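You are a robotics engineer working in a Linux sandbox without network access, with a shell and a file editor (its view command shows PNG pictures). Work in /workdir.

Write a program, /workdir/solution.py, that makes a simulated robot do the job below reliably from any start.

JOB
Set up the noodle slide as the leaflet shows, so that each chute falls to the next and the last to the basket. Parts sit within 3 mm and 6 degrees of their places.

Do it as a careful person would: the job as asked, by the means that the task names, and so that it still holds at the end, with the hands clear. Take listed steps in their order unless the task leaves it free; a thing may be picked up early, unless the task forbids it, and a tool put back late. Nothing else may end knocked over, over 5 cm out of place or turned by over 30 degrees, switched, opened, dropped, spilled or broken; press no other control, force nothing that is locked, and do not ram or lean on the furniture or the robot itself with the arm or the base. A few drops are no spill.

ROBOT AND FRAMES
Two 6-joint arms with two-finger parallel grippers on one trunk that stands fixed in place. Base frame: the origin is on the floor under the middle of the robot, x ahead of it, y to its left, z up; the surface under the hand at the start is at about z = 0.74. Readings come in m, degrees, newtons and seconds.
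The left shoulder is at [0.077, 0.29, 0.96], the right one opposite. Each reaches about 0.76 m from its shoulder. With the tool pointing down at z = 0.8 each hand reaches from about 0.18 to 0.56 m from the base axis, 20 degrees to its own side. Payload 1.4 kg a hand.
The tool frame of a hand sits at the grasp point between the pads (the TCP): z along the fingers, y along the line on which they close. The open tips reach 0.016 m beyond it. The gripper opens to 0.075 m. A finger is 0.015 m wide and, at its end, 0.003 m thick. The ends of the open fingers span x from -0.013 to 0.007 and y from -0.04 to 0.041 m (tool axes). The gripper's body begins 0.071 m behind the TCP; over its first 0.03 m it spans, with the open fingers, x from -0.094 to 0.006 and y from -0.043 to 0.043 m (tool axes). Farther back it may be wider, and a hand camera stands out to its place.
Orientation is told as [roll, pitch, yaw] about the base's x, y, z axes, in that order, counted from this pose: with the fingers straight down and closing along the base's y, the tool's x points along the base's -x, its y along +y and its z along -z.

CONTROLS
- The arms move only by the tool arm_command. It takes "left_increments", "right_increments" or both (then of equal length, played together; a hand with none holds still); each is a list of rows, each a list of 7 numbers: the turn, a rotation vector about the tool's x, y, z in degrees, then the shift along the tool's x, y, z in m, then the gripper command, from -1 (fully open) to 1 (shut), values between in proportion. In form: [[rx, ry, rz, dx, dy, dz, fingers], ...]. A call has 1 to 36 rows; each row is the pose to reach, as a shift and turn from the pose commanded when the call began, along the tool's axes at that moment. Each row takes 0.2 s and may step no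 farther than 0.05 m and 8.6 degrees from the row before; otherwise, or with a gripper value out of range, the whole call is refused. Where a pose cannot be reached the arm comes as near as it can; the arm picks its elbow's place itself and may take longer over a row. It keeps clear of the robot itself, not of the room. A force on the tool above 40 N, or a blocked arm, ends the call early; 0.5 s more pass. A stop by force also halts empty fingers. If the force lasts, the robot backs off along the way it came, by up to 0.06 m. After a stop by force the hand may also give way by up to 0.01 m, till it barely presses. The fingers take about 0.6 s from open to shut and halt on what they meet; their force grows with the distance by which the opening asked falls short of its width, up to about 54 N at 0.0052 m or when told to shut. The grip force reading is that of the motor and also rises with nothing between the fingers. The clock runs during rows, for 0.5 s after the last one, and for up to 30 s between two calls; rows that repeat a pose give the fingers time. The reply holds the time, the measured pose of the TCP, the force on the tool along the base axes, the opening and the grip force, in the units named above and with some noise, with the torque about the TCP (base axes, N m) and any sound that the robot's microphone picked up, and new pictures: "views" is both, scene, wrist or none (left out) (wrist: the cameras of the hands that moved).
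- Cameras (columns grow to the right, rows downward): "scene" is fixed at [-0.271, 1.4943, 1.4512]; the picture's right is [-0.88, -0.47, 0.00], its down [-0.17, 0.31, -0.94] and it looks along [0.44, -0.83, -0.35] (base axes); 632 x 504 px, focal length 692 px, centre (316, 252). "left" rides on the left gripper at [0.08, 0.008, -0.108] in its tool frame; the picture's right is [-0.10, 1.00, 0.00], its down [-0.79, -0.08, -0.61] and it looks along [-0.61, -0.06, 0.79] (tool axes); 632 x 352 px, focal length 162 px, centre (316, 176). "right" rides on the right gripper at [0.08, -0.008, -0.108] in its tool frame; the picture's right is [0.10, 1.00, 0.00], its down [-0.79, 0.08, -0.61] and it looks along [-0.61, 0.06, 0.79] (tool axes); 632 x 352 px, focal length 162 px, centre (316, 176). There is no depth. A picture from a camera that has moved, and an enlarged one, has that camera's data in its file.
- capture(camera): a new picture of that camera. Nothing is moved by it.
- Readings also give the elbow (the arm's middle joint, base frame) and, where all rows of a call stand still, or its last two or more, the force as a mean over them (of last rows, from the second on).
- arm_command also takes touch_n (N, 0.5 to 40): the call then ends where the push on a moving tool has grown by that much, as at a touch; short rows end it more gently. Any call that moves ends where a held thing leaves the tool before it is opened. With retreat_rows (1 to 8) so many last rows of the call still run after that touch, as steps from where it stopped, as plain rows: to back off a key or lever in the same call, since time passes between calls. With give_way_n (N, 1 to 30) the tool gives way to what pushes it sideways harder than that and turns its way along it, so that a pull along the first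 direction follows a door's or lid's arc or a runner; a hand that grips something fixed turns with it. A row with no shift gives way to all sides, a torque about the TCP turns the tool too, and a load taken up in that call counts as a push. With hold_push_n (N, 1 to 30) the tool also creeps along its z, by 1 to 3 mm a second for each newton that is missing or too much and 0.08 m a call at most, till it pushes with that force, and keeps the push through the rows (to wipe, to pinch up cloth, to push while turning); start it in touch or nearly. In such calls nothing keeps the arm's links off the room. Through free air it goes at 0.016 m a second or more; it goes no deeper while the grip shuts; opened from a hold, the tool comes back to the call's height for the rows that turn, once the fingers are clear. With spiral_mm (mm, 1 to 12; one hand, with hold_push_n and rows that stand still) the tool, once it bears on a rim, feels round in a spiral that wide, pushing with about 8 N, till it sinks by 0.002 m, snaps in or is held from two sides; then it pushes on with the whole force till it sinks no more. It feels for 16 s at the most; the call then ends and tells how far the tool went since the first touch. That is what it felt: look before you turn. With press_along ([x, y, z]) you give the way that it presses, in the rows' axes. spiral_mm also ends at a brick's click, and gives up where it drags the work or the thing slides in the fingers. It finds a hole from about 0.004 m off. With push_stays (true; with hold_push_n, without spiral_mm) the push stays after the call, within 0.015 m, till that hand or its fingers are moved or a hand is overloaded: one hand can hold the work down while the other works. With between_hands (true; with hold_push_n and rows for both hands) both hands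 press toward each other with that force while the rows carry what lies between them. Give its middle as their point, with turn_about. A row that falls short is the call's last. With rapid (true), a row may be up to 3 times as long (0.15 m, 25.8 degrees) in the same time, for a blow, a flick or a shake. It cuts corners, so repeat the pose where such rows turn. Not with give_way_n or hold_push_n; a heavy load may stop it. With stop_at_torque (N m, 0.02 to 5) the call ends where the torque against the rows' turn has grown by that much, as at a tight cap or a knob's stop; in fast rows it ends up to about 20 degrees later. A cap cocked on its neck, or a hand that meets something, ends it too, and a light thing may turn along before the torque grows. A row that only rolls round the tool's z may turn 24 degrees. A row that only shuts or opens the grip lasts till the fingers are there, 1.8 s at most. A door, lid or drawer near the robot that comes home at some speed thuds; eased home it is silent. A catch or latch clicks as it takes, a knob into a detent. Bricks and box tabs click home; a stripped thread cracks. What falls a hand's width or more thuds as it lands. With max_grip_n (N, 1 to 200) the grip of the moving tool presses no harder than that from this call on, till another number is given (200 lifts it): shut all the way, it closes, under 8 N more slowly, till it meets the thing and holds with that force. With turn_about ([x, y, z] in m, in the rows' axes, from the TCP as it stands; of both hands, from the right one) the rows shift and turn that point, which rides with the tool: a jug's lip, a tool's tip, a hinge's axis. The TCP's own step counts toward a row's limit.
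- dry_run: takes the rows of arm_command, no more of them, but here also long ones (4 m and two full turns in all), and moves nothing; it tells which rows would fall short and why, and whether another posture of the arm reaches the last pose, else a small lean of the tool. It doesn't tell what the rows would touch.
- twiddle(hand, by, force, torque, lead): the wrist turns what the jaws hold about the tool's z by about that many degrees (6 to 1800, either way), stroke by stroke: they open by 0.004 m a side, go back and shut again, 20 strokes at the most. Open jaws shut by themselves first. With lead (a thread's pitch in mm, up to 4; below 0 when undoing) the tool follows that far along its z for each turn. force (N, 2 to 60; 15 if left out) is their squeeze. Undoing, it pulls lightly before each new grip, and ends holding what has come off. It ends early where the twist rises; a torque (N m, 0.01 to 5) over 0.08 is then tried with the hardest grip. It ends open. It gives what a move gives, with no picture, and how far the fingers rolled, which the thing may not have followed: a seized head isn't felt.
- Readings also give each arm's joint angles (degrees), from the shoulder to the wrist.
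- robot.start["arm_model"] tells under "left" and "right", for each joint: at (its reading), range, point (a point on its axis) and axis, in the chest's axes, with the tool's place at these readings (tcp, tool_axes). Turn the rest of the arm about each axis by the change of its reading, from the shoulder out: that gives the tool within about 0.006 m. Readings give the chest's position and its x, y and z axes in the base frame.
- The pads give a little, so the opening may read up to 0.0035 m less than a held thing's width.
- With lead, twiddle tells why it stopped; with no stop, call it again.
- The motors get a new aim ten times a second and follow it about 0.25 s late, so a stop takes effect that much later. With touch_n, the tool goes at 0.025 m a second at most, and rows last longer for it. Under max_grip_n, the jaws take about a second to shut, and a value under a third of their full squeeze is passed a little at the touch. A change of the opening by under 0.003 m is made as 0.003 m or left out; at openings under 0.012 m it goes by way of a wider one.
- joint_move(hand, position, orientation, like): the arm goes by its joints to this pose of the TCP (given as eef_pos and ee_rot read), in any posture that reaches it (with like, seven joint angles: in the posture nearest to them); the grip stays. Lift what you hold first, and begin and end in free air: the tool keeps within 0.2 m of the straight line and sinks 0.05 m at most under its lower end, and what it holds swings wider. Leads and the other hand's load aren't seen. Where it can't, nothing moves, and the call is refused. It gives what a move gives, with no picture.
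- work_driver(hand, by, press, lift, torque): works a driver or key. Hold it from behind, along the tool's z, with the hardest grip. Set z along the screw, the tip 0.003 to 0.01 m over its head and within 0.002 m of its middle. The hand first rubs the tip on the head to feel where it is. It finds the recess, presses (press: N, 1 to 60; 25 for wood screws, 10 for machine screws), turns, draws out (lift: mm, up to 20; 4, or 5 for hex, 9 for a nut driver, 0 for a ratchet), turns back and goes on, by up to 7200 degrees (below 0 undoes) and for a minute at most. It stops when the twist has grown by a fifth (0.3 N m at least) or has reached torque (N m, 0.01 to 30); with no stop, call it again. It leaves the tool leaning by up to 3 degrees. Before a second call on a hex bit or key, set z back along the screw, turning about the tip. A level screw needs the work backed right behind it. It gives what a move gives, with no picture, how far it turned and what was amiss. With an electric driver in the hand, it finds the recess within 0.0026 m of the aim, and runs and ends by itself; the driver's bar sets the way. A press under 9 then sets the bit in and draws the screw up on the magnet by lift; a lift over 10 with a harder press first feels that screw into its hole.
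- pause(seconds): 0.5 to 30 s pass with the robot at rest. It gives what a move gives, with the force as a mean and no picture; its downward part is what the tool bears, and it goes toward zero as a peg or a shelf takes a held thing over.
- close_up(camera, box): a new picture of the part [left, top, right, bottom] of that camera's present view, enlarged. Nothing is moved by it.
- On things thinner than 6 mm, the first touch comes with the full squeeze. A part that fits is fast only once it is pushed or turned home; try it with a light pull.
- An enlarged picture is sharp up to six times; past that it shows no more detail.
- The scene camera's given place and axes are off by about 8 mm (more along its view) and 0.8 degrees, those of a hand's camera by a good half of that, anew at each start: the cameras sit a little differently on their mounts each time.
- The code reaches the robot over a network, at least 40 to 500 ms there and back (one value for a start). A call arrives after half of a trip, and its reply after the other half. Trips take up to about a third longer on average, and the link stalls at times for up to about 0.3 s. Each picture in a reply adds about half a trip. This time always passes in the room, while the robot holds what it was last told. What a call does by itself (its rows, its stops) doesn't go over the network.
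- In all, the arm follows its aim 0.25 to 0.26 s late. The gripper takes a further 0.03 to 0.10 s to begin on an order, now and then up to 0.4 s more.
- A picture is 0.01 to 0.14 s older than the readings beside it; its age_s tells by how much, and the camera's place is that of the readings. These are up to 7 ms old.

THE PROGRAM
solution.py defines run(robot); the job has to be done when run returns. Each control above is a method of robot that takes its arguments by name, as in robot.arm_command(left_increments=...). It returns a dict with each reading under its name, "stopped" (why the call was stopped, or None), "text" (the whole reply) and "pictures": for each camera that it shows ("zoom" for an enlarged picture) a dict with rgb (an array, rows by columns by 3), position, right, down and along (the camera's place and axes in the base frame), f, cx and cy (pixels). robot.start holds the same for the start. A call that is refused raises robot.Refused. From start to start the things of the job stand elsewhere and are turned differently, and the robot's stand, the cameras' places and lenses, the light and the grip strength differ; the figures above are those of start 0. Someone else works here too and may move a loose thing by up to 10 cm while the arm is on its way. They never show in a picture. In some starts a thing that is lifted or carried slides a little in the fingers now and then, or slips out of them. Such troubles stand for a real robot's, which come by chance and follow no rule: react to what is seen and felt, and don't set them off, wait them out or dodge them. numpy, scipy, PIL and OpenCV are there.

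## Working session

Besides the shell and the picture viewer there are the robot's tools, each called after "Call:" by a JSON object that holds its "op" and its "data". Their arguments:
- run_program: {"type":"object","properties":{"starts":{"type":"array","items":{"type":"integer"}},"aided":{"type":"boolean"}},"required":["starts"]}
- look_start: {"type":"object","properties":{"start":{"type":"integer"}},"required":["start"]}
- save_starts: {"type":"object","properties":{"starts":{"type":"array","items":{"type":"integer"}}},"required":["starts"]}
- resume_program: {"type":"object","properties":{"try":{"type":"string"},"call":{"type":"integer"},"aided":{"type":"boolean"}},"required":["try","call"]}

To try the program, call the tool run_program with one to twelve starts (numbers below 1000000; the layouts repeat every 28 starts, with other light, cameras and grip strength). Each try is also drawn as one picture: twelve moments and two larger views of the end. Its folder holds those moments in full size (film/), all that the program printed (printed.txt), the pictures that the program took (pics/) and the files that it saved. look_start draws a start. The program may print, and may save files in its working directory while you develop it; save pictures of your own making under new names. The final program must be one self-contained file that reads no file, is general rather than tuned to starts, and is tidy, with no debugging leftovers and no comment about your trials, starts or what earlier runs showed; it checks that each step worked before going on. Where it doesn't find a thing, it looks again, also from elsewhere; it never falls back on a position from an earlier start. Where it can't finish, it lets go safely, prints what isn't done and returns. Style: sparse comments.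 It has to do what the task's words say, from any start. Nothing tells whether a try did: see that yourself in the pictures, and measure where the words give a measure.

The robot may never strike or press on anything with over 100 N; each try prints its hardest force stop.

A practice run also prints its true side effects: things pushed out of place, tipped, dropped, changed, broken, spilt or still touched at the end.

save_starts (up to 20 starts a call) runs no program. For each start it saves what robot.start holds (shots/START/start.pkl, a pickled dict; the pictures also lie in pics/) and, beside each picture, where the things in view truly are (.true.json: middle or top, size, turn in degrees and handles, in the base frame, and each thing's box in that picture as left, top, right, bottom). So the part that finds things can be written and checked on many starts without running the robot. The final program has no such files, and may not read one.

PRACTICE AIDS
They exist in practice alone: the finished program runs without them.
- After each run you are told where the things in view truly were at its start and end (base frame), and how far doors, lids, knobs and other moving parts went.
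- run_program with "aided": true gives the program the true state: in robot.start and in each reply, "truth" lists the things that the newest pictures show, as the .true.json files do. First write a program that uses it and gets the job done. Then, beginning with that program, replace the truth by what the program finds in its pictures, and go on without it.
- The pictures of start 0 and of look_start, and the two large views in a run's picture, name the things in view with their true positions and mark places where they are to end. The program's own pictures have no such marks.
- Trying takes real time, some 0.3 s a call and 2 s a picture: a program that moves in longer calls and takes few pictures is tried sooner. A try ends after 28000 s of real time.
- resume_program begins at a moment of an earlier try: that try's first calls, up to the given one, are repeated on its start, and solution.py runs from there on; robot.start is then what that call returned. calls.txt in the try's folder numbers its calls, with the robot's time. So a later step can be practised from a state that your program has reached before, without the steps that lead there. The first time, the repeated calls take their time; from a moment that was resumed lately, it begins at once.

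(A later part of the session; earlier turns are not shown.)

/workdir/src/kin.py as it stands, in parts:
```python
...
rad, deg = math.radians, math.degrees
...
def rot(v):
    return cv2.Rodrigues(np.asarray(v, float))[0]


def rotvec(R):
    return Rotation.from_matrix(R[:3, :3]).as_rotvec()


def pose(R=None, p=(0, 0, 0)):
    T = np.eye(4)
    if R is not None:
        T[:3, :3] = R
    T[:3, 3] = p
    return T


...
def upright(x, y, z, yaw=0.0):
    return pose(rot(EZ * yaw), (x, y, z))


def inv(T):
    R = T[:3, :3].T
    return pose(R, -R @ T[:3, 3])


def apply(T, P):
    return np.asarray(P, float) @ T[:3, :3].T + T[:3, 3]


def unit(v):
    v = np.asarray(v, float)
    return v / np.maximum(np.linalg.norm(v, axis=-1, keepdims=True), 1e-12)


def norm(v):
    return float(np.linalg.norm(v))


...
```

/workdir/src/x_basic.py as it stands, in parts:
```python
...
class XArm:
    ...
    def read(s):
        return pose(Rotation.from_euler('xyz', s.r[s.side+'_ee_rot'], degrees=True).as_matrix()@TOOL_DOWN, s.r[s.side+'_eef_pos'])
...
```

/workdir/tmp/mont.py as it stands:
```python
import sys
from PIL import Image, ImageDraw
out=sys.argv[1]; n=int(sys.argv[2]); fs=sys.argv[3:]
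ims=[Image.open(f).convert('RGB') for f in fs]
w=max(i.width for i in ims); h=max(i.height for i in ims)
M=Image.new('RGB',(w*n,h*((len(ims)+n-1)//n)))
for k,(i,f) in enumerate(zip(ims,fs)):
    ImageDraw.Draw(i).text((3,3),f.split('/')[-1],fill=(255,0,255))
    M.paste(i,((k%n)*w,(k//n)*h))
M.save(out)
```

```bash
cd /workdir; ls runs/004*; cat runs/004*/printed.txt
```

```text
calls.txt
film
film.png
log1.pkl
pics
printed.txt
solution.py
left [-32.  42. -31.  79.  -0.  -7.] dp [ 1.1 -0.4  0.7] dq [ 0.  -0.4  0.4 -0.6 -0.2 -0.7] F [-5.0, 3.7, -1.8] None 0.9189243316650391
left [-33.  35. -13.  48.  -1.  -3.] dp [-5.2  1.1 -3.5] dq [ 0.   0.2  0.2  0.8  0.6 -0.6] F [5.1, -3.9, 0.8] None 0.8430111408233643
left [-33.  32.   1.  22.  -2.  -3.] dp [-4.1  0.5 -3.6] dq [-0.   0.3  0.   0.7  0.3 -0.5] F [5.5, -2.8, 0.2] None 0.8808586597442627
left [-33.  27.   1.  40. -20. -39.] dp [ 0.  -2.5 -1.7] dq [-0.1  0.4 -0.3 -0.2  0.6  0.6] F [0.2, 0.8, -2.5] None 1.0236294269561768
left [-28.  34. -11.  53.  13.  40.] dp [ 1.7 -1.   0.7] dq [-0.  -0.1  0.1 -0.6 -0.4 -0.8] F [-4.9, 2.6, -1.1] None 1.4403295516967773
left [-34.  37.  -9.  62.  -0.  66.] dp [ 0.7 -2.   2.1] dq [ 0.1 -0.2 -0.4  0.   0.7 -0.5] F [-1.8, 1.8, 0.5] None 1.1030924320220947
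left [-35.  43. -21.  66. -10. -80.] dp [-0.2 -1.2 -1.6] dq [ 0.   0.3 -0.2 -0.2  0.5  0.7] F [1.9, -0.8, 0.4] None 1.6635971069335938
left [-34.  20.  11.  14.  -3.  -3.] dp [-1.8  2.  -2.4] dq [ 0.1  0.1 -0.   0.7 -0.4 -0.6] F [3.6, -3.0, 0.6] None 1.5940816402435303
time_s: 26.3
left_eef_pos: [0.4672, 0.032, 0.9276]
left_ee_rot: [-0.1, -44.2, -29.2]
left_ft_force: [3.6, -3.0, 0.6]
left_wrist_torque: [0.05, 0.05, 0.06]
left_width: 0.075
left_grasp_force: 0.0
left_joint angles: [34.1, 20.3, 0.0, 101.2, 14.3, 93.3, 3.5]
left_elbow: [0.152, 0.2372, 1.2079]
right_eef_pos: [0.2574, -0.4648, 0.9886]
right_ee_rot: [-0.3, 0.4, -0.6]
right_ft_force: [-0.2, -0.5, -0.3]
right_wrist_torque: [0.02, 0.0, -0.02]
right_width: 0.075
right_grasp_force: 0.0
right_joint angles: [-34.2, 4.6, 0.0, 98.0, 77.6, 90.4, -33.5]
right_elbow: [0.0941, -0.3231, 1.2231]
left joints allow a turn about the tool's z of: [120.0, -110.0]
chest position: [-0.0, -0.0, 0.96]
chest axes: [[1.0, 0.0, 0.0], [0.0, 1.0, 0.0], [0.0, 0.0, 1.0]]
y dp [-1.4  1.6 -2.5] dq [ 0.   0.1  0.   0.5 -0.2 -0.4] F [3.4, -3.6, -0.5]
y dp [-1.4  1.7 -2.3] dq [ 0.   0.1  0.   0.5 -0.3 -0.4] F [3.8, -3.0, 0.8]
y dp [-1.2  0.9 -2.3] dq [-0.1  0.2 -0.1  0.5 -0.3 -0.4] F [1.4, -2.3, 0.3]
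y dp [-1.2  1.3 -2.6] dq [-0.   0.1  0.   0.5 -0.3 -0.4] F [4.1, -3.1, 1.4]
y dp [-1.5  1.2 -2.9] dq [-0.   0.2  0.1  0.5 -0.3 -0.5] F [3.2, -4.4, -0.1]
y dp [-1.6  1.  -3. ] dq [-0.   0.2  0.1  0.5 -0.4 -0.5] F [4.6, -3.2, 0.1]
y dp [-1.6  2.  -2.9] dq [ 0.1  0.1  0.3  0.4 -0.2 -0.4] F [3.5, -3.4, -0.7]
y dp [-2.2  2.1 -3. ] dq [ 0.1 -0.1  0.4  0.4 -0.2 -0.3] F [0.0, -0.2, -1.4]
y dp [-2.5  2.4 -3. ] dq [ 0.1 -0.2  0.5  0.3 -0.1 -0.2] F [-0.4, 0.0, -1.3]
y dp [-1.6  2.4 -1.5] dq [ 0.1 -0.2  0.3  0.3 -0.  -0.1] F [-2.1, 2.3, -0.3]
y dp [-1.   1.4  0.2] dq [ 0.  -0.3  0.2  0.2  0.1 -0. ] F [-3.2, 2.1, -0.8]
y dp [-1.   1.4  0. ] dq [ 0.1 -0.2  0.3  0.2  0.1  0. ] F [-3.9, 3.7, -0.7]
z dp [-1.   0.8 -0.7] dq [ 0.1 -0.2  0.4 -0.   0.   0. ] F [-3.0, 2.6, -0.8]
z dp [-0.2  0.4 -0.2] dq [ 0.1 -0.1  0.3 -0.3  0.1  0. ] F [-3.5, 2.7, 0.2]
z dp [ 0.2 -0.3 -0.1] dq [ 0.1 -0.1  0.3 -0.5  0.1  0. ] F [-3.0, 2.3, -0.5]
z dp [ 1.1 -0.2  0. ] dq [ 0.1 -0.1  0.3 -0.7  0.1  0. ] F [-1.8, 2.1, -1.0]
z dp [ 1.  -0.4 -0.6] dq [ 0.1  0.   0.4 -0.9  0.1  0. ] F [-0.9, 1.2, -1.1]
z dp [ 0.8 -0.4 -1.5] dq [ 0.1  0.1  0.6 -1.   0.1  0. ] F [-0.1, 0.8, -2.2]
z dp [ 1.4 -0.6  0. ] dq [ 0.1  0.   0.2 -0.8  0.1  0. ] F [-2.0, 1.6, -0.6]
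z dp [ 1.3 -0.9  1. ] dq [ 0.1 -0.1  0.1 -0.6  0.1  0. ] F [1.4, -0.4, 1.6]
z dp [ 1.1 -0.9  1.8] dq [-0.  -0.1  0.  -0.4  0.   0. ] F [0.4, -0.8, 1.1]
z dp [ 0.1 -0.3  1.3] dq [-0.  -0.2  0.1 -0.2  0.   0. ] F [1.3, -0.4, 1.7]
z dp [ 0.2 -0.2  2.3] dq [ 0.1 -0.2 -0.1  0.1  0.1  0. ] F [-0.1, 1.1, 0.8]
z dp [-0.1  0.2  1.9] dq [ 0.1 -0.2 -0.1  0.3  0.1  0. ] F [-0.1, 1.5, 2.4]
x dp [-1.2  0.3 -0.2] dq [-0.  -0.1  0.1  0.2  0.1 -0. ] F [-4.0, 2.3, -0.6]
x dp [-1.4  1.2 -0.9] dq [ 0.  -0.2  0.2  0.1  0.  -0.1] F [-3.8, 2.8, -0.5]
x dp [-2.3  1.2 -0.8] dq [-0.1 -0.3  0.5  0.1 -0.  -0.1] F [-2.8, 2.9, -0.4]
x dp [-1.4  0.4  0.2] dq [-0.1 -0.3  0.3  0.  -0.1 -0.2] F [-3.6, 2.5, -0.4]
x dp [-1.7  0.  -0.2] dq [-0.1 -0.3  0.4 -0.  -0.1 -0.2] F [-2.9, 2.9, 0.1]
x dp [-1.4  0.  -0.3] dq [-0.1 -0.2  0.3 -0.1 -0.2 -0.3] F [-4.1, 2.1, -0.2]
x dp [-0.5 -0.3 -0.2] dq [-0.  -0.1  0.2 -0.  -0.1 -0.2] F [-1.3, 0.1, 0.5]
x dp [ 0.5 -0.3 -0.2] dq [ 0.   0.1 -0.2  0.  -0.1 -0.2] F [-1.6, 0.7, 0.4]
x dp [ 0.1 -0.5 -1.1] dq [-0.1  0.2 -0.1  0.1 -0.  -0.1] F [2.7, -1.9, 0.1]
x dp [-0.5 -0.2 -2.7] dq [-0.1  0.3 -0.1  0.1  0.  -0.1] F [3.4, -2.1, -0.2]
x dp [ 0.4 -0.2 -2.7] dq [-0.   0.5 -0.3  0.2  0.1 -0. ] F [2.7, -2.7, 0.6]
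x dp [-0.7  0.6 -3.7] dq [ 0.1  0.4 -0.   0.2  0.1  0. ] F [3.2, -2.5, -0.3]
skip [ 0.6674  0.9688 -0.9721  1.5741 -0.      0.2311]
right [ 39.  44. -29.  55.   3.   8.] dp [1.6 2.9 1.5] dq [ 0.1  0.1 -0.5 -0.3 -0.3 -0.3] F [-4.5, -4.1, -0.4] None 1.7627615928649902
right [ 39.  40. -12.  28.   5.   8.] dp [-3.4 -1.7 -3.4] dq [-0.1  0.2 -0.   1.  -0.7  0.4] F [5.2, 4.0, 0.8] None 1.135693073272705
right [ 40.  36. -13.  47.  22.  46.] dp [ 0.   1.1 -3.2] dq [-0.1  0.1  0.5 -0.9 -0.6 -1. ] F [1.3, 0.3, -1.7] None 0.9445071220397949
right [ 35.  41. -24.  56. -11. -34.] dp [0.8 0.5 2.2] dq [ 0.1 -0.7  0.7 -1.   0.6  1. ] F [-5.5, -3.4, -0.5] None 1.5972490310668945
right [ 40.  45. -24.  68.  -0. -60.] dp [-1.1  0.7 -0.2] dq [-0.1 -0.5  0.7 -0.6 -0.5  0.5] F [0.6, 1.8, 0.4] None 1.0527913570404053
right [ 41.  55. -41.  76.  10.  86.] dp [ 0.6  0.4 -2. ] dq [-0.2  0.1  0.4 -0.7 -0.6 -1. ] F [5.5, 4.4, 0.3] None 2.0269854068756104
right [41. 28. -0. 18.  8.  8.] dp [-2.  -2.4 -4. ] dq [0.1 0.1 0.3 0.4 0.6 0.7] F [4.0, 4.6, 0.1] None 1.5645554065704346
time_s: 94.3
left_eef_pos: [0.262, 0.226, 0.9871]
left_ee_rot: [0.3, -0.8, -0.7]
left_ft_force: [0.8, -1.3, 0.1]
left_wrist_torque: [-0.02, -0.04, -0.04]
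left_width: 0.075
left_grasp_force: 0.1
left_joint angles: [17.2, -4.0, 0.0, 106.7, 76.6, 90.5, 16.5]
left_elbow: [0.0621, 0.299, 1.2232]
right_eef_pos: [0.467, 0.0276, 0.926]
right_ee_rot: [0.0, -44.2, 29.2]
right_ft_force: [4.0, 4.6, 0.1]
right_wrist_torque: [-0.02, 0.06, -0.04]
right_width: 0.075
right_grasp_force: 0.0
right_joint angles: [40.7, 28.1, 0.0, 90.2, 18.0, 98.1, 8.3]
right_elbow: [0.169, -0.206, 1.193]
right joints allow a turn about the tool's z of: [110.0, -130.0]
chest position: [-0.0, -0.0, 0.96]
chest axes: [[1.0, 0.0, 0.0], [0.0, 1.0, 0.0], [0.0, 0.0, 1.0]]
y dp [-2.4 -2.1 -3.6] dq [ 0.1 -0.   0.5  0.2  0.3  0.4] F [3.6, 2.3, -0.7]
y dp [-2.5 -2.1 -3.2] dq [ 0.1 -0.2  0.6  0.1  0.4  0.3] F [-2.0, -1.4, -1.9]
y dp [-1.5 -1.2 -0.7] dq [ 0.1 -0.2  0.4  0.1  0.3  0.2] F [-3.4, -3.1, -0.8]
y dp [-1.4 -2.1 -0.6] dq [-0.  -0.3  0.5 -0.   0.2  0.2] F [-3.0, -3.1, -0.4]
y dp [-0.2 -1.2  1.2] dq [-0.  -0.3  0.3 -0.1  0.2  0.1] F [-2.5, -3.1, -0.3]
y dp [-1.1 -0.9  0.8] dq [-0.  -0.4  0.5 -0.2  0.1  0. ] F [-4.6, -4.0, -0.1]
y dp [-0.8  0.   1.1] dq [ 0.1 -0.3  0.3 -0.1  0.2  0.1] F [-3.5, -3.6, -0.9]
y dp [-0.2 -0.4  0.7] dq [ 0.1 -0.1  0.  -0.   0.2  0.2] F [0.5, 1.1, 0.8]
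y dp [ 0.1 -0.2  0.5] dq [ 0.1 -0.  -0.1  0.1  0.3  0.2] F [1.5, 1.9, 1.3]
y dp [-0.5 -0.4 -1.2] dq [ 0.1  0.  -0.   0.1  0.3  0.3] F [1.9, 2.5, 0.3]
y dp [ 0.  -0.2 -0.9] dq [ 0.1  0.2 -0.2  0.2  0.3  0.4] F [2.5, 3.2, 0.5]
y dp [-0.1 -0.6 -1.9] dq [ 0.1  0.2 -0.1  0.3  0.4  0.4] F [3.1, 4.1, 0.0]
z dp [-0.1 -0.8 -2.2] dq [0.1 0.3 0.  0.1 0.4 0.4] F [2.6, 2.7, -0.5]
z dp [-0.5 -0.4 -1.9] dq [ 0.1  0.1  0.2 -0.1  0.4  0.4] F [2.5, 3.4, 0.6]
z dp [-0.3 -0.9 -3. ] dq [ 0.1  0.2  0.3 -0.3  0.4  0.4] F [0.3, -0.3, -1.1]
z dp [-0.5 -0.3 -3.2] dq [ 0.1  0.1  0.5 -0.5  0.4  0.4] F [1.5, 0.2, -2.2]
z dp [-0.1 -0.5 -3.6] dq [ 0.1  0.1  0.6 -0.7  0.4  0.4] F [-0.8, 0.5, -3.3]
z dp [ 0.4 -0.4 -3.5] dq [ 0.1  0.1  0.6 -0.8  0.4  0.4] F [-0.2, 0.5, -2.4]
z dp [ 0.4 -0.3 -2.3] dq [ 0.1  0.1  0.4 -0.6  0.4  0.4] F [0.8, 0.8, -2.1]
z dp [ 0.4 -0.5 -1.4] dq [ 0.1  0.   0.4 -0.5  0.4  0.3] F [2.8, 3.0, 0.1]
z dp [-0.3 -1.  -2.2] dq [ 0.1 -0.   0.4 -0.3  0.4  0.3] F [4.0, 3.1, 0.4]
z dp [-0.5 -0.6 -1.5] dq [ 0.1 -0.1  0.3 -0.1  0.4  0.4] F [-0.2, -0.6, -0.6]
z dp [-0.3 -1.  -0.7] dq [ 0.1 -0.   0.1  0.1  0.4  0.3] F [1.4, 2.4, 0.5]
z dp [-0.9 -2.1 -1. ] dq [-0.  -0.1  0.2  0.3  0.4  0.3] F [1.7, 2.3, 1.2]
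x dp [-1.8 -2.1 -1. ] dq [ 0.  -0.2  0.4  0.2  0.5  0.4] F [0.1, -0.6, -0.9]
x dp [-2.5 -2.6 -1.1] dq [ 0.  -0.4  0.7  0.2  0.4  0.5] F [-3.5, -1.7, -1.4]
x dp [-3.4 -2.5 -1. ] dq [ 0.1 -0.6  0.9  0.1  0.5  0.5] F [-3.3, -3.1, -1.2]
x dp [-2.5 -2.2  0.2] dq [ 0.1 -0.5  0.7  0.   0.4  0.5] F [-3.2, -2.0, 0.4]
x dp [-1.8 -2.   0.4] dq [ 0.1 -0.6  0.7 -0.1  0.4  0.4] F [-4.7, -3.5, -1.2]
x dp [-1.1 -1.5  1.4] dq [ 0.1 -0.6  0.5 -0.1  0.5  0.5] F [-4.7, -3.3, -0.9]
x dp [-0.6 -1.5  0.8] dq [-0.  -0.4  0.4 -0.1  0.4  0.3] F [-0.2, 0.3, 1.7]
x dp [-0.5 -1.7  0. ] dq [-0.  -0.2  0.3  0.   0.3  0.3] F [1.5, 1.2, 1.8]
x dp [-0.4 -0.5  0.1] dq [ 0.  -0.1  0.1  0.1  0.3  0.3] F [2.4, 1.4, 0.5]
x dp [-0.1 -0.6 -0.9] dq [ 0.  -0.   0.1  0.2  0.2  0.3] F [3.4, 2.3, 0.6]
x dp [ 0.  -1.3 -1.9] dq [-0.1  0.2  0.   0.2  0.2  0.2] F [3.5, 4.0, 1.2]
x dp [-0.8 -2.3 -3.5] dq [-0.1  0.2  0.2  0.3  0.1  0.1] F [3.9, 2.8, 0.1]
```

```bash
cd /workdir; ls runs/004*/pics | head -20; python3 tmp/mont.py tmp/a.png 3 $(ls runs/004_start0/pics/*.png | grep -v 000_ | head -15)
```

```text
000_left.json
000_left.png
000_right.json
000_right.png
000_scene.json
000_scene.png
001_left.json
001_left.png
002_zoom.json
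002_zoom.png
003_left.json
003_left.png
004_zoom.json
004_zoom.png
005_left.json
005_left.png
007_zoom.json
007_zoom.png
008_left.json
008_left.png
```

View /workdir/tmp/a.png

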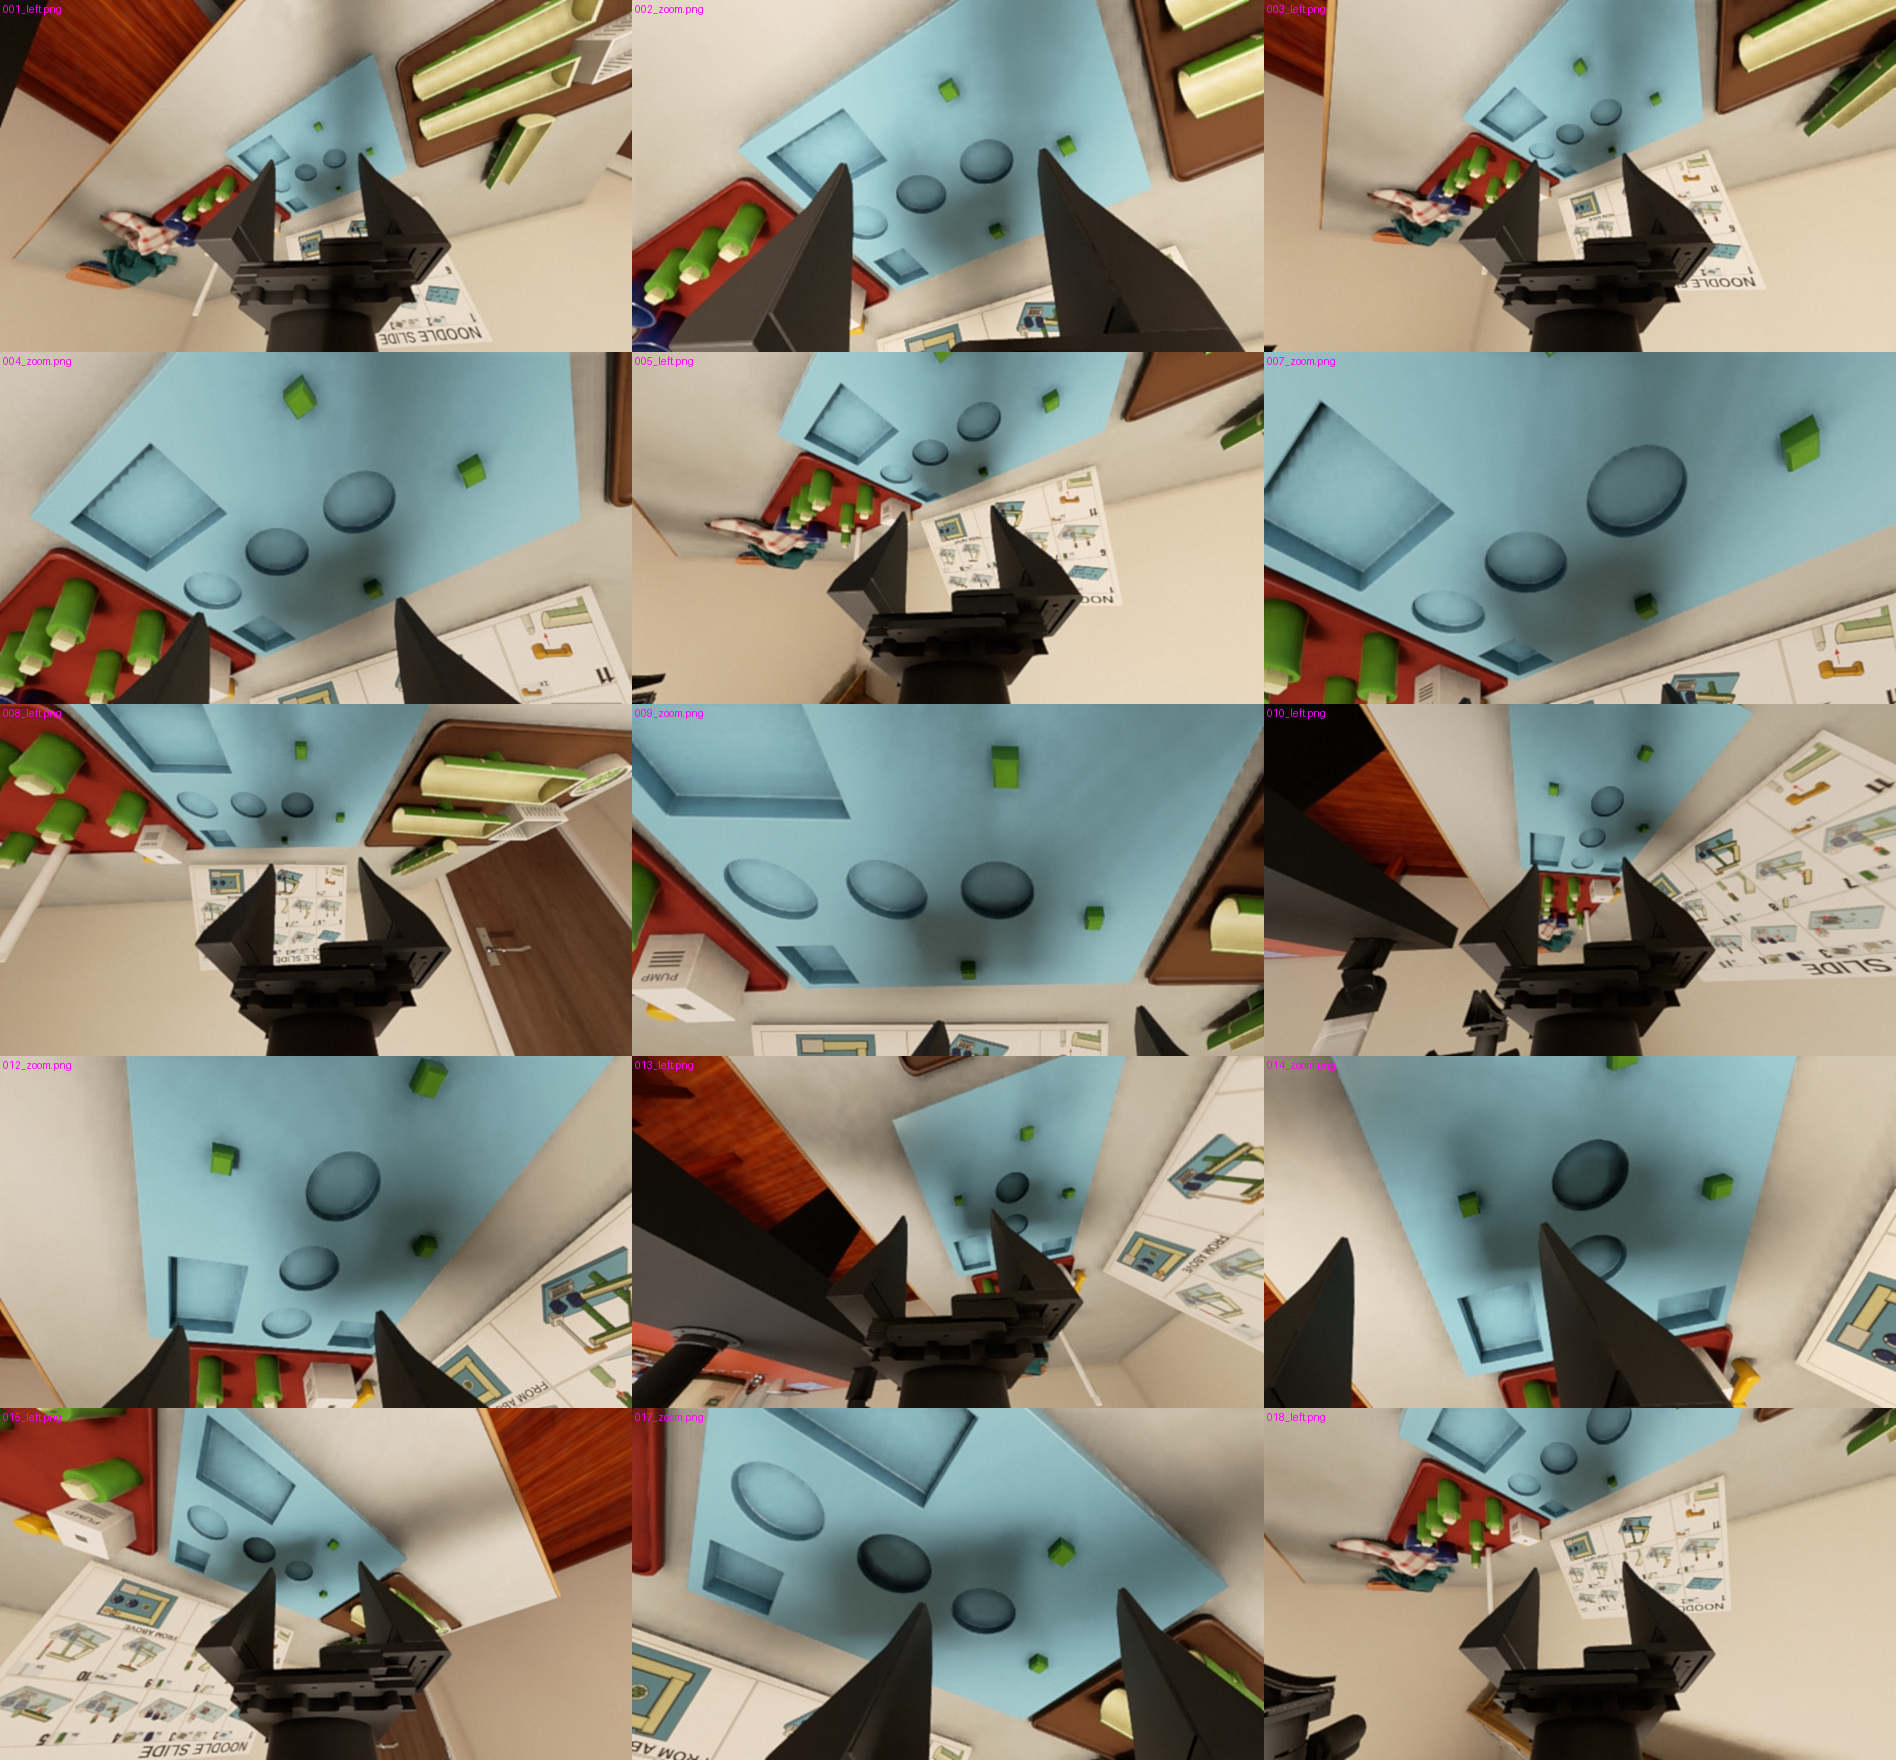

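```bash
cd /workdir; cat > tmp/util.py <<'EOF'
import sys, json, pickle, glob
sys.path.insert(0,'/workdir/src')
import numpy as np, cv2
from PIL import Image
np.set_printoptions(precision=4,suppress=True,linewidth=200)
def loadpic(path):
    d=json.load(open(path.replace('.png','.json')))
    d={k:(np.array(v) if isinstance(v,list) else v) for k,v in d.items()}
    d['rgb']=np.array(Image.open(path).convert('RGB')); return d
def mont(ims,n,out):
    h=max(i.shape[0] for i in ims); w=max(i.shape[1] for i in ims)
    M=np.zeros((h*((len(ims)+n-1)//n),w*n,3),np.uint8)
    for k,i in enumerate(ims): M[(k//n)*h:(k//n)*h+i.shape[0],(k%n)*w:(k%n)*w+i.shape[1]]=i
    Image.fromarray(M).save(out)
EOF
python3 - <<'EOF'
import sys; sys.path.insert(0,'tmp')
from util import *
from kin import *
p=loadpic('runs/002_start0/pics/004_zoom.png')
# corners by eye in the picture, top face
src=np.float32([[380,358],[599,179],[274,116],[23,277]])
S=3.0
dst=np.float32([[-150,-118],[150,-118],[150,118],[-150,118]])*[S,-S]+[500,400]
H=cv2.getPerspectiveTransform(src,np.float32(dst))
im=cv2.warpPerspective(p['rgb'],H,(1000,800))
for u in range(-150,151,10):
    cv2.line(im,(int(500+u*S),0),(int(500+u*S),800),(255,255,255) if u%50 else (255,0,0),1)
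for v in range(-120,121,10):
    cv2.line(im,(0,int(400-v*S)),(1000,int(400-v*S)),(255,255,255) if v%50 else (255,0,0),1)
Image.fromarray(cv2.addWeighted(im,0.4,cv2.warpPerspective(p['rgb'],H,(1000,800)),0.6,0)).save('tmp/a.png')
EOF
```

```text
(no output)
```

View /workdir/tmp/a.png

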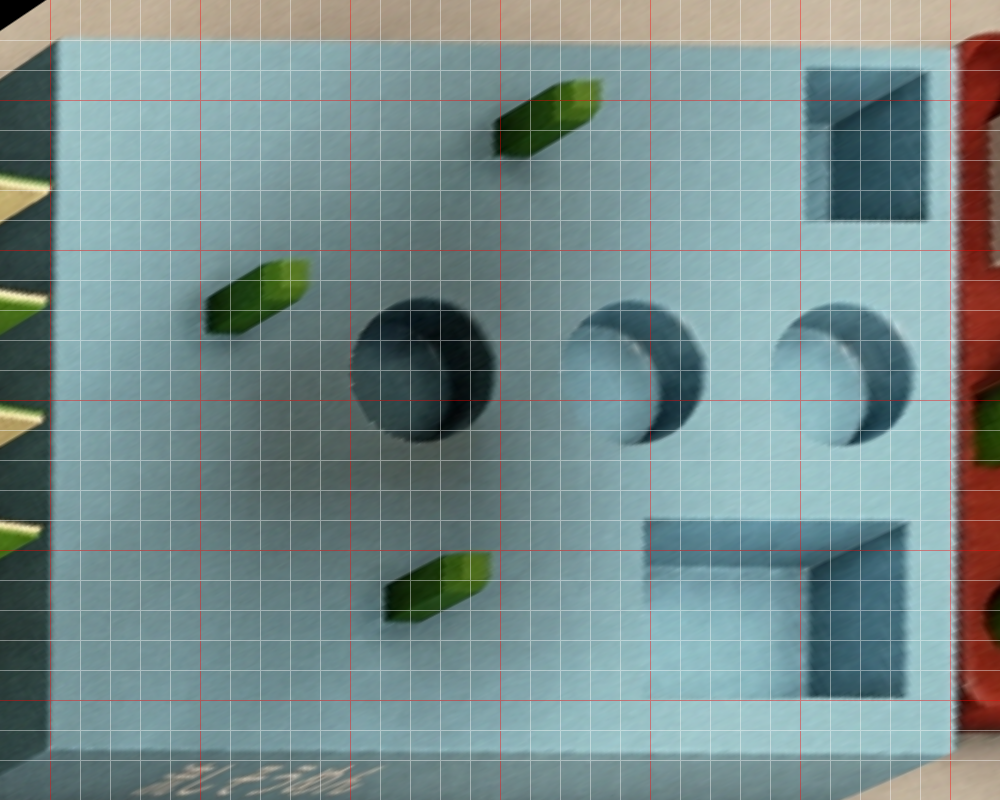

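```bash
cd /workdir; cat > src/shape.py <<'EOF'


# ------------------------------------------------------------------ shapes

OTHER, GREEN, CREAM, WHITE, BLUE, NAVY, YELLOW, RED, BROWN, BLACK = range(10)


class Shape:
    """Triangles, which hide things, and edges, which are sought in pictures."""

    def __init__(self, *lofts):
        self.tris, self.paint, self.ends, self.normals, self.inward, self.sides = (
            np.concatenate(column) for column in zip(*lofts))
        bend = (self.normals[:, 0] * self.normals[:, 1]).sum(1)
        self.crease = (bend < math.cos(rad(28))) | (self.sides[:, 0] != self.sides[:, 1])
        points = self.tris.reshape(-1, 3)
        self.low, self.high = points.min(0), points.max(0)
        self.middle, self.radius = (self.low + self.high) / 2, norm(self.high - self.low) / 2


def loft(rings, paint, ghost=()):
    """Skin over rings (mm). Ghost bands only lend their direction to the edges."""
    A = np.asarray(rings, float) / 1000
    B = np.roll(A, -1, 1)
    bands, n = len(A) - 1, A.shape[1]
    paint = np.asarray(paint)
    paint = np.broadcast_to(paint[:, None] if paint.ndim == 1 else paint, (bands, n))
    normal = unit(np.cross(B[1:] - A[:-1], A[1:] - B[:-1]))
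    centre = (A[:-1] + B[:-1] + A[1:] + B[1:]) / 4
    real = np.array([k not in ghost for k in range(bands)])
    tris = np.concatenate([np.stack([A[:-1], B[:-1], B[1:]], 2)[real],
                           np.stack([A[:-1], B[1:], A[1:]], 2)[real]]).reshape(-1, 3, 3)
    tri_paint = np.concatenate([paint[real]] * 2).ravel()
    solid = np.linalg.norm(np.cross(tris[:, 1] - tris[:, 0], tris[:, 2] - tris[:, 0]), axis=1) > 1e-10

    def pairs(F):
        F = F.reshape(bands, n, -1)
        both = [np.stack([F[:-1], F[1:]], 2), np.stack([np.roll(F, 1, 1), F], 2)[real]]
        return np.concatenate(both).reshape(-1, 2, F.shape[-1])

    ends = np.concatenate([np.stack([A[1:-1], B[1:-1]], 2), np.stack([A[:-1], A[1:]], 2)[real]]).reshape(-1, 2, 3)
    along = unit(ends[:, 1] - ends[:, 0])[:, None]
    inward = pairs(centre) - ends[:, :1]
    inward = unit(inward - along * (inward * along).sum(2, keepdims=True))
    keep = np.linalg.norm(ends[:, 1] - ends[:, 0], axis=1) > 1e-5
    return tris[solid], tri_paint[solid], ends[keep], pairs(normal)[keep], inward[keep], pairs(paint)[keep, :, 0]


def turned(profile, paint, at=(0, 0), ghost=(), n=32):
    a = np.arange(n) * 2 * math.pi / n
    return loft([np.c_[at[0] + r * np.cos(a), at[1] + r * np.sin(a), np.full(n, z)] for r, z in profile], paint, ghost)


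def squared(profile, paint, at=(0, 0), ghost=()):
    corners = ((1, -1), (1, 1), (-1, 1), (-1, -1))
    return loft([[(at[0] + i * x, at[1] + j * y, z) for i, j in corners] for x, y, z in profile], paint, ghost)


def peg(half, bevel, foot, top, paint, around, at=(0, 0)):
    tip = half - bevel
    profile = [(half + 1, half + 1, foot), (half, half, foot), (half, half, top - bevel), (tip, tip, top), (0, 0, top)]
    return squared(profile, [around] + [paint] * 3, at, ghost=[0])


def cast(origin, rays, tris):
    """Nearest triangle along each ray: its distance in ray lengths, and its index."""
    a, b, c = (tris[:, i] - origin for i in range(3))
    ab, bc, ca = np.cross(a, b), np.cross(b, c), np.cross(c, a)
    volume = (ab * c).sum(1)
    front = np.flatnonzero(volume < 0)
    if not len(front):
        return np.full(len(rays), np.inf), np.zeros(len(rays), int)
    rays = rays.astype(np.float32)
    u, v, w = (rays @ e[front].T.astype(np.float32) for e in (ab, bc, ca))
    inside = (u <= 0) & (v <= 0) & (w <= 0)
    reach = np.where(inside, volume[front].astype(np.float32) / np.minimum(u + v + w, -1e-20), np.inf)
    nearest = reach.argmin(1)
    return reach[np.arange(len(rays)), nearest], front[nearest]
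EOF
cat > src/fit.py <<'EOF'


# ------------------------------------------------- fitting shapes to pictures

def spread(metres, degrees):
    """Covariance of a pose, along and about its own axes."""
    return np.diag(np.r_[np.broadcast_to(metres, 3), np.radians(np.broadcast_to(degrees, 3))] ** 2)


def nudge(T, d):
    return T @ pose(rot(d[3:]), d[:3])


def offset(A, B):
    D = inv(A) @ B
    return np.r_[D[:3, 3], rotvec(D)]


def carried(D):
    """Maps a small motion of a frame to that of a frame fixed to it at D."""
    R, (x, y, z) = D[:3, :3].T, D[:3, 3]
    return np.block([[R, R @ np.array([[0, z, -y], [-z, 0, x], [y, -x, 0]])], [np.zeros((3, 3)), R]])


class Body:
    """A pose with its doubt (None: taken as known), maybe riding on another body."""

    def __init__(self, T, doubt=None, shape=None, parent=None):
        self.T, self.doubt, self.shape, self.parent = T, doubt, shape, parent
        self.match, self.seen = 0.0, 0

    def place(self):
        return self.T if self.parent is None else self.parent.place() @ self.T

    def chain(self):
        return [self] + (self.parent.chain() if self.parent else [])


class View:
    """A picture taken by a camera, which is a body."""

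    def __init__(self, picture, camera):
        self.rgb, self.camera = picture['rgb'], camera
        self.f, self.centre = picture['f'], np.array([picture['cx'], picture['cy']]) - 0.5
        self.size = np.array(self.rgb.shape[1::-1])
        self.smooth = cv2.GaussianBlur(self.rgb.astype(np.float32), (0, 0), 0.7)

    def pixels(self, X):
        return self.centre + self.f * X[..., :2] / np.maximum(X[..., 2:], 1e-3)

    def project(self, P):
        return self.pixels(apply(inv(self.camera.place()), P))

    def rays(self, pixels):
        d = (np.asarray(pixels, float) - self.centre) / self.f
        return np.concatenate([d, np.ones(d.shape[:-1] + (1,))], -1)

    def on_level(self, pixels, z):
        T = self.camera.place()
        d = self.rays(pixels) @ T[:3, :3].T
        return T[:3, 3] + d * ((z - T[2, 3]) / np.minimum(d[..., 2:], -1e-6))

    def inside(self, pixels, border=0):
        return ((pixels >= border) & (pixels <= self.size - 1 - border)).all(-1)

    def trace(self, rays, bodies):
        """Depth, paint and body number of what each ray meets first."""
        depth, paint, which = np.full(len(rays), np.inf), np.zeros(len(rays), int), np.full(len(rays), -1)
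        camera = self.camera.place()
        for k, body in enumerate(bodies):
            D = inv(body.place()) @ camera
            local = rays @ D[:3, :3].T
            step = 1 / np.where(np.abs(local) < 1e-9, 1e-9, local)
            a, b = (body.shape.low - D[:3, 3]) * step, (body.shape.high - D[:3, 3]) * step
            near = np.flatnonzero(np.maximum(np.minimum(a, b).max(1), 0) <= np.maximum(a, b).min(1))
            for i in np.array_split(near, len(near) // 4000 + 1) if len(near) else ():
                d, tri = cast(D[:3, 3], local[i], body.shape.tris)
                wins = d < depth[i]
                depth[i[wins]], paint[i[wins]], which[i[wins]] = d[wins], body.shape.paint[tri[wins]], k
        return depth, paint, which


class Outline:
    """Points on a body's visible edges in a view, and the picture's edges near them."""

    def __init__(self, view, body, bodies, spacing=4.0):
        self.view, self.body = view, body
        shape, D = body.shape, inv(view.camera.place()) @ body.place()
        facing = (shape.normals * (inv(D)[:3, 3] - shape.ends[:, :1])).sum(2) > 0
        rim = facing[:, 0] != facing[:, 1]
        edges = np.flatnonzero(rim | facing.all(1) & shape.crease)
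        ends = apply(D, shape.ends[edges])
        length = np.linalg.norm(ends[:, 1] - ends[:, 0], axis=1) * view.f / np.maximum(ends[..., 2].min(1), 0.08)
        count = np.ceil(length / spacing).astype(int)
        e = np.repeat(edges, count)
        s = (np.arange(len(e)) - np.repeat(np.cumsum(count) - count, count) + 0.5) / np.repeat(count, count)
        along = shape.ends[e, 1] - shape.ends[e, 0]
        P = shape.ends[e, 0] + s[:, None] * along
        X = apply(D, P)
        p = view.pixels(X)
        tangent = view.pixels(apply(D, P + 1e-4 * unit(along))) - p
        normal = unit(tangent)[:, ::-1] * [1, -1]
        face = np.where(facing[e, 0], 0, 1)
        into = view.pixels(apply(D, P + 1e-4 * shape.inward[e, face])) - p
        normal *= np.where((normal * into).sum(1) > 0, -1, 1)[:, None]
        cell = np.c_[np.floor(p / (0.7 * spacing)), np.round(1.3 * normal)]
        keep = np.flatnonzero((X[:, 2] > 0.03) & view.inside(p, 3))
        if len(keep):
            depth = view.trace(view.rays(p[keep]), bodies)[0]
            keep = keep[depth > X[keep, 2] - 0.0008]
            keep = keep[np.unique(cell[keep], axis=0, return_index=True)[1]]
        self.P, self.p, self.normal, self.rim = P[keep], p[keep], normal[keep], rim[e[keep]]
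        beside = np.concatenate([self.p - 2 * self.normal, self.p + 2 * self.normal])
        self.inner, self.outer = view.trace(view.rays(beside), bodies)[1].reshape(2, -1)

    def __len__(self):
        return len(self.P)

    def search(self, reach):
        """The likeliest edges on each normal: where they lie, and how well they suit."""
        t = np.arange(-reach - 3, reach + 4, dtype=np.float32)
        line = self.p[:, None] + t[:, None] * self.normal[:, None]
        side = self.normal[:, None, ::-1] * [1, -1]
        colour = sum(cv2.remap(self.view.smooth, (line + k * side).astype(np.float32), None, cv2.INTER_LINEAR,
                               borderMode=cv2.BORDER_REPLICATE) for k in (-1.5, 0, 1.5)) / 3
        slope = np.linalg.norm(colour[:, 3:-1] - colour[:, 1:-3], axis=2) / 2
        before, at, after = slope[:, :-2], slope[:, 1:-1], slope[:, 2:]
        contrast = at / (2.5 + 0.03 * colour[:, 3:-3].mean(2))
        suits = np.where((at > before) & (at >= after), contrast ** 3 / (1 + contrast ** 3), 0)
        suits *= self.paint_suits(colour) * self.view.inside(line[:, 3:-3], 2)
        where = t[3:-3] + 0.5 * (before - after) / np.minimum(before - 2 * at + after, -1e-6)
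        best = np.argsort(-suits, axis=1)[:, :5]
        self.where, self.suits = np.take_along_axis(where, best, 1), np.take_along_axis(suits, best, 1)

    def paint_suits(self, colour):
        return 1.0

    def linearise(self):
        """How far each point has moved along its normal, and the derivative by the body's pose."""
        D = inv(self.view.camera.place()) @ self.body.place()
        X = apply(D, self.P)
        z = np.maximum(X[:, 2:], 1e-2)
        g = np.c_[self.normal, -(self.normal * X[:, :2] / z).sum(1)] * self.view.f / z @ D[:3, :3]
        return ((self.view.pixels(X) - self.p) * self.normal).sum(1), np.c_[g, np.cross(self.P, g)]

    def jacobian(self, J, free):
        out = np.zeros((len(J), 6 * len(free)))
        place = self.body.place()
        for sign, chain in ((1, self.body.chain()), (-1, self.view.camera.chain())):
            for link in chain:
                if link in free:
                    k = 6 * free.index(link)
                    out[:, k:k + 6] += sign * J @ carried(inv(link.place()) @ place)
        return out

    def pull(self, now, width):
        """Weight of each point, and the way to the edge that it most likely belongs to."""
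        gap = self.where - now[:, None]
        w = self.suits * np.exp(-0.5 * (gap / np.reshape(width, (-1, 1))) ** 2)
        total = w.sum(1)
        return total / (total + 0.15), (w * gap).sum(1) / (total + 1e-9)


def fit(views, bodies, sought, reaches=(24, 8, 4), rounds=6):
    """Moves all doubtful bodies and cameras till the sought bodies' edges suit the views."""
    free = []
    for body in [v.camera for v in views] + list(sought):
        free += [b for b in body.chain() if b.doubt is not None and b not in free]
    prior, blocks = [b.T for b in free], [slice(6 * k, 6 * k + 6) for k in range(len(free))]
    stiffness = np.zeros((6 * len(free),) * 2)
    for body, k in zip(free, blocks):
        stiffness[k, k] = np.linalg.inv(body.doubt)
    doubt = np.linalg.inv(stiffness)
    for stage, reach in enumerate(reaches):
        outlines = [o for o in (Outline(v, b, bodies) for v in views for b in sought) if len(o)]
        for outline in outlines:
            outline.search(reach)
        last = reaches[stage + 1] / 3 if stage + 1 < len(reaches) else 0.8
        for width in np.geomspace(reach / 2, last, rounds):
            H = stiffness.copy()
            b = -stiffness @ np.concatenate([offset(T, body.T) for T, body in zip(prior, free)])
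            for outline in outlines:
                now, J = outline.linearise()
                J = outline.jacobian(J, free)
                weight, gap = outline.pull(now, width)
                weight /= (0.5 + 0.3 * width) ** 2 * max(4.0, len(outline) / 40)
                H += J.T @ (J * weight[:, None])
                b += J.T @ (weight * gap)
            doubt = np.linalg.inv(H)
            for body, k in zip(free, blocks):
                body.T = nudge(body.T, doubt[k] @ b)
    for body in sought:
        mine = [o for o in outlines if o.body is body]
        hits = [o.pull(o.linearise()[0], 1.0)[0][o.rim] > 0.5 for o in mine]
        body.seen = sum(len(h) for h in hits)
        body.match = sum(h.sum() for h in hits) / max(body.seen, 1)
    return {body: doubt[k, k] for body, k in zip(free, blocks)}
EOF
cat >> tmp/util.py <<'EOF'
def load(*names):
    g={}
    for n in names: exec(compile(open(f'/workdir/src/{n}.py').read(),f'/workdir/src/{n}.py','exec'),g)
    return g
def campose(p):
    T=np.eye(4); R=np.c_[p['right'],p['down'],p['along']]; U,_,V=np.linalg.svd(R); T[:3,:3]=U@V; T[:3,3]=p['position']; return T
def overlay(G,view,bodies,sought=None,scale=1,crop=None):
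    im=cv2.resize(view.rgb,None,fx=scale,fy=scale,interpolation=cv2.INTER_CUBIC)
    for b in (sought or bodies):
        o=G['Outline'](view,b,bodies)
        if not len(o): continue
        o.search(4); w,_=o.pull(np.zeros(len(o)),1.0)
        for p,ww in zip(o.p,w):
            q=np.round((p+0.5)*scale-0.5).astype(int)
            cv2.circle(im,tuple(int(v) for v in q),1 if scale>1 else 0,(255,255,0) if ww>0.5 else (255,0,255),-1)
    return im
EOF
cat > tmp/geo1.py <<'EOF'
import sys; sys.path.insert(0,'/workdir/tmp')
from util import *
G=load('kin','shape','fit'); globals().update(G)
P0=dict(h=22,ax=-32,ay=-68,bx=-92,by=28,cx=4,cy=87,pg=6,ph=12,pb=2,r1x=-26,r2x=44,r3x=114,ry=10,r1=24,r2=23.5,rd=8,rd1=8,px=122,py=85,pw=21,pl=26,pd=14,kx=91,ky=-69,kw=44,kl=29.5,kd=14)
def base_shape(p):
    p=type('P',(),p); h=p.h
    L=[squared([(0,0,0),(150,118,0),(150,118,h),(0,0,h)],BLUE,ghost=[2])]
    for at in ((p.ax,p.ay),(p.bx,p.by),(p.cx,p.cy)): L.append(peg(p.pg,p.pb,h,h+p.ph,GREEN,BLUE,at))
    for x,r,d in ((p.r1x,p.r1,p.rd1),(p.r2x,p.r2,p.rd),(p.r3x,p.r2,p.rd)): L.append(turned([(r+1,h),(r,h),(r,h-d),(0,h-d)],BLUE,(x,p.ry),ghost=[0],n=48))
    for x,y,a,b,d in ((p.px,p.py,p.pw,p.pl,p.pd),(p.kx,p.ky,p.kw,p.kl,p.kd)): L.append(squared([(a+1,b+1,h),(a,b,h),(a,b,h-d),(0,0,h-d)],BLUE,(x,y),ghost=[0]))
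    return Shape(*L)
def fit_shape(groups,builder,P,keys,iters=4,reach=4,prior=3.0):
    """groups: list of (views,bodies,sought-with-this-shape). Joint GN on shape parameters and free poses."""
    for it in range(iters):
        S=builder(P); dS=[builder({**P,k:P[k]+0.01}) for k in keys]
        Hs=np.eye(len(keys))/prior**2; bs=np.zeros(len(keys)); rs=[]
        for views,bodies,sought in groups:
            for b in sought: b.shape=S
            free=[]
            for body in [v.camera for v in views]+list(sought): free+=[b for b in body.chain() if b.doubt is not None and b not in free]
            n=6*len(free); H=np.zeros((n+len(keys),)*2); g=np.zeros(n+len(keys))
            for k,b in enumerate(free): H[6*k:6*k+6,6*k:6*k+6]=np.linalg.inv(b.doubt)
            for v in views:
                for b in sought:
                    o=Outline(v,b,bodies)
                    if not len(o): continue
                    o.search(reach); now,J=o.linearise(); w,gap=o.pull(now,reach/3.5)
                    A=S.ends[:,0]; D=S.ends[:,1]-A
                    s=np.clip(((o.P[:,None]-A)*D).sum(2)/(D*D).sum(1),0,1); e=np.linalg.norm(A+s[...,None]*D-o.P[:,None],axis=2).argmin(1); s=s[np.arange(len(e)),e][:,None]
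                    Js=np.array([(((d.ends[e,0]*(1-s)+d.ends[e,1]*s)-o.P)*J[:,:3]).sum(1)/0.01 for d in dS]).T
                    JJ=np.c_[o.jacobian(J,free),Js]; H+=JJ.T@(JJ*w[:,None]); g+=JJ.T@(w*gap); rs.append(gap[w>0.5])
            K=np.linalg.solve(H[:n,:n],H[:n,n:]); k0=np.linalg.solve(H[:n,:n],g[:n])
            Hs+=H[n:,n:]-H[n:,:n]@K; bs+=g[n:]-H[n:,:n]@k0
            groups_store[id(views)]=(free,K,k0)
        d=np.linalg.solve(Hs,bs)
        for views,_,_ in groups:
            free,K,k0=groups_store[id(views)]; x=k0-K@d
            for k,b in enumerate(free): b.T=nudge(b.T,x[6*k:6*k+6])
        P={**P,**{k:P[k]+x for k,x in zip(keys,d)}}
    sd=np.sqrt(np.diag(np.linalg.inv(Hs)))
    print('rms',np.concatenate(rs).std().round(3),' '.join(f'{k}={P[k]:.2f}({s:.2f})' for k,s in zip(keys,sd)))
    S=builder(P)
    for _,_,sought in groups:
        for b in sought: b.shape=S
    return P
groups_store={}
if __name__=='__main__':
    log=pickle.load(open('runs/004_start0/log1.pkl','rb'))
    base=Body(upright(0.499,0.03,0.74,rad(-91)),None,base_shape(P0))
    ims=[]
    for side,cmd,r,z in log:
        p=r['pictures'][side]; cam=Body(campose(p),spread(0.01,4))
        vs=[View(p,cam),View(z['pictures']['zoom'],cam)]
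        ims.append(overlay(G,vs[1],[base]))
        t=time.time(); fit(vs[:1],[base],[base],(24,8)); fit(vs,[base],[base],(12,4))
        print(side,base.match,base.seen,offset(campose(p),cam.T)*[1000,1000,1000,57.3,57.3,57.3],time.time()-t)
        ims.append(overlay(G,vs[1],[base]))
    mont(ims[:12],4,'tmp/a.png')
EOF
python3 tmp/geo1.py
```

```text
left 0.696969696969697 957 [-6.868   3.1907  0.179  -0.8463 -0.1734  2.8881] 0.09234833717346191
left 0.6323907455012854 1167 [-3.9438  1.0546  1.4153 -1.3235 -0.4101  2.6818] 0.07811093330383301
left 0.5677257525083612 1196 [-1.3519  3.7178  0.6328 -0.8135 -1.0057  2.7856] 0.07488584518432617
left 0.5686635944700461 1085 [-0.7049 -8.0576  1.9868 -2.0757 -1.9096  0.9234] 0.08183622360229492
left 0.709577754891864 971 [ 4.1595 10.6344  5.2651  0.6658 -1.3998  2.5543] 0.06540751457214355
left 0.657843137254902 1020 [ 8.2019 10.1551  1.2128  0.3932 -1.2047  2.2316] 0.06441187858581543
left 0.6305290546400694 1153 [ 2.3724 -5.0883 -3.8834 -1.0566 -1.889   0.6826] 0.07915091514587402
left 0.6444174757281553 824 [-2.0097  1.6089  3.1743 -1.171  -1.5053  2.6285] 0.06894207000732422
right 0.7346752058554438 1093 [-1.5349 -4.2695 -7.8924 -0.449   1.2063 -2.1648] 0.0709233283996582
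right 0.659919028340081 988 [-4.5098 -6.9201 -7.369  -1.0247  1.5223 -1.924 ] 0.07721447944641113
right 0.7567567567567568 1110 [-2.5729 -5.8658 -5.0995 -0.5707  1.1572 -1.3522] 0.06881952285766602
right 0.7651083238312428 877 [-2.9431 -2.3607 -7.5757 -0.0467  1.2948 -2.0396] 0.0670008659362793
right 0.7611788617886179 984 [-4.675  -3.1299 -8.9975  0.0333  1.1402 -1.1971] 0.06671881675720215
right 0.48331977217249794 1229 [  0.9133 -19.4116   0.7855  -2.9548   0.0986  -1.8504] 0.07503437995910645
right 0.7805851063829787 752 [-5.9172 -5.0342 -7.7953 -0.6155  2.209  -1.6454] 0.04823040962219238
```

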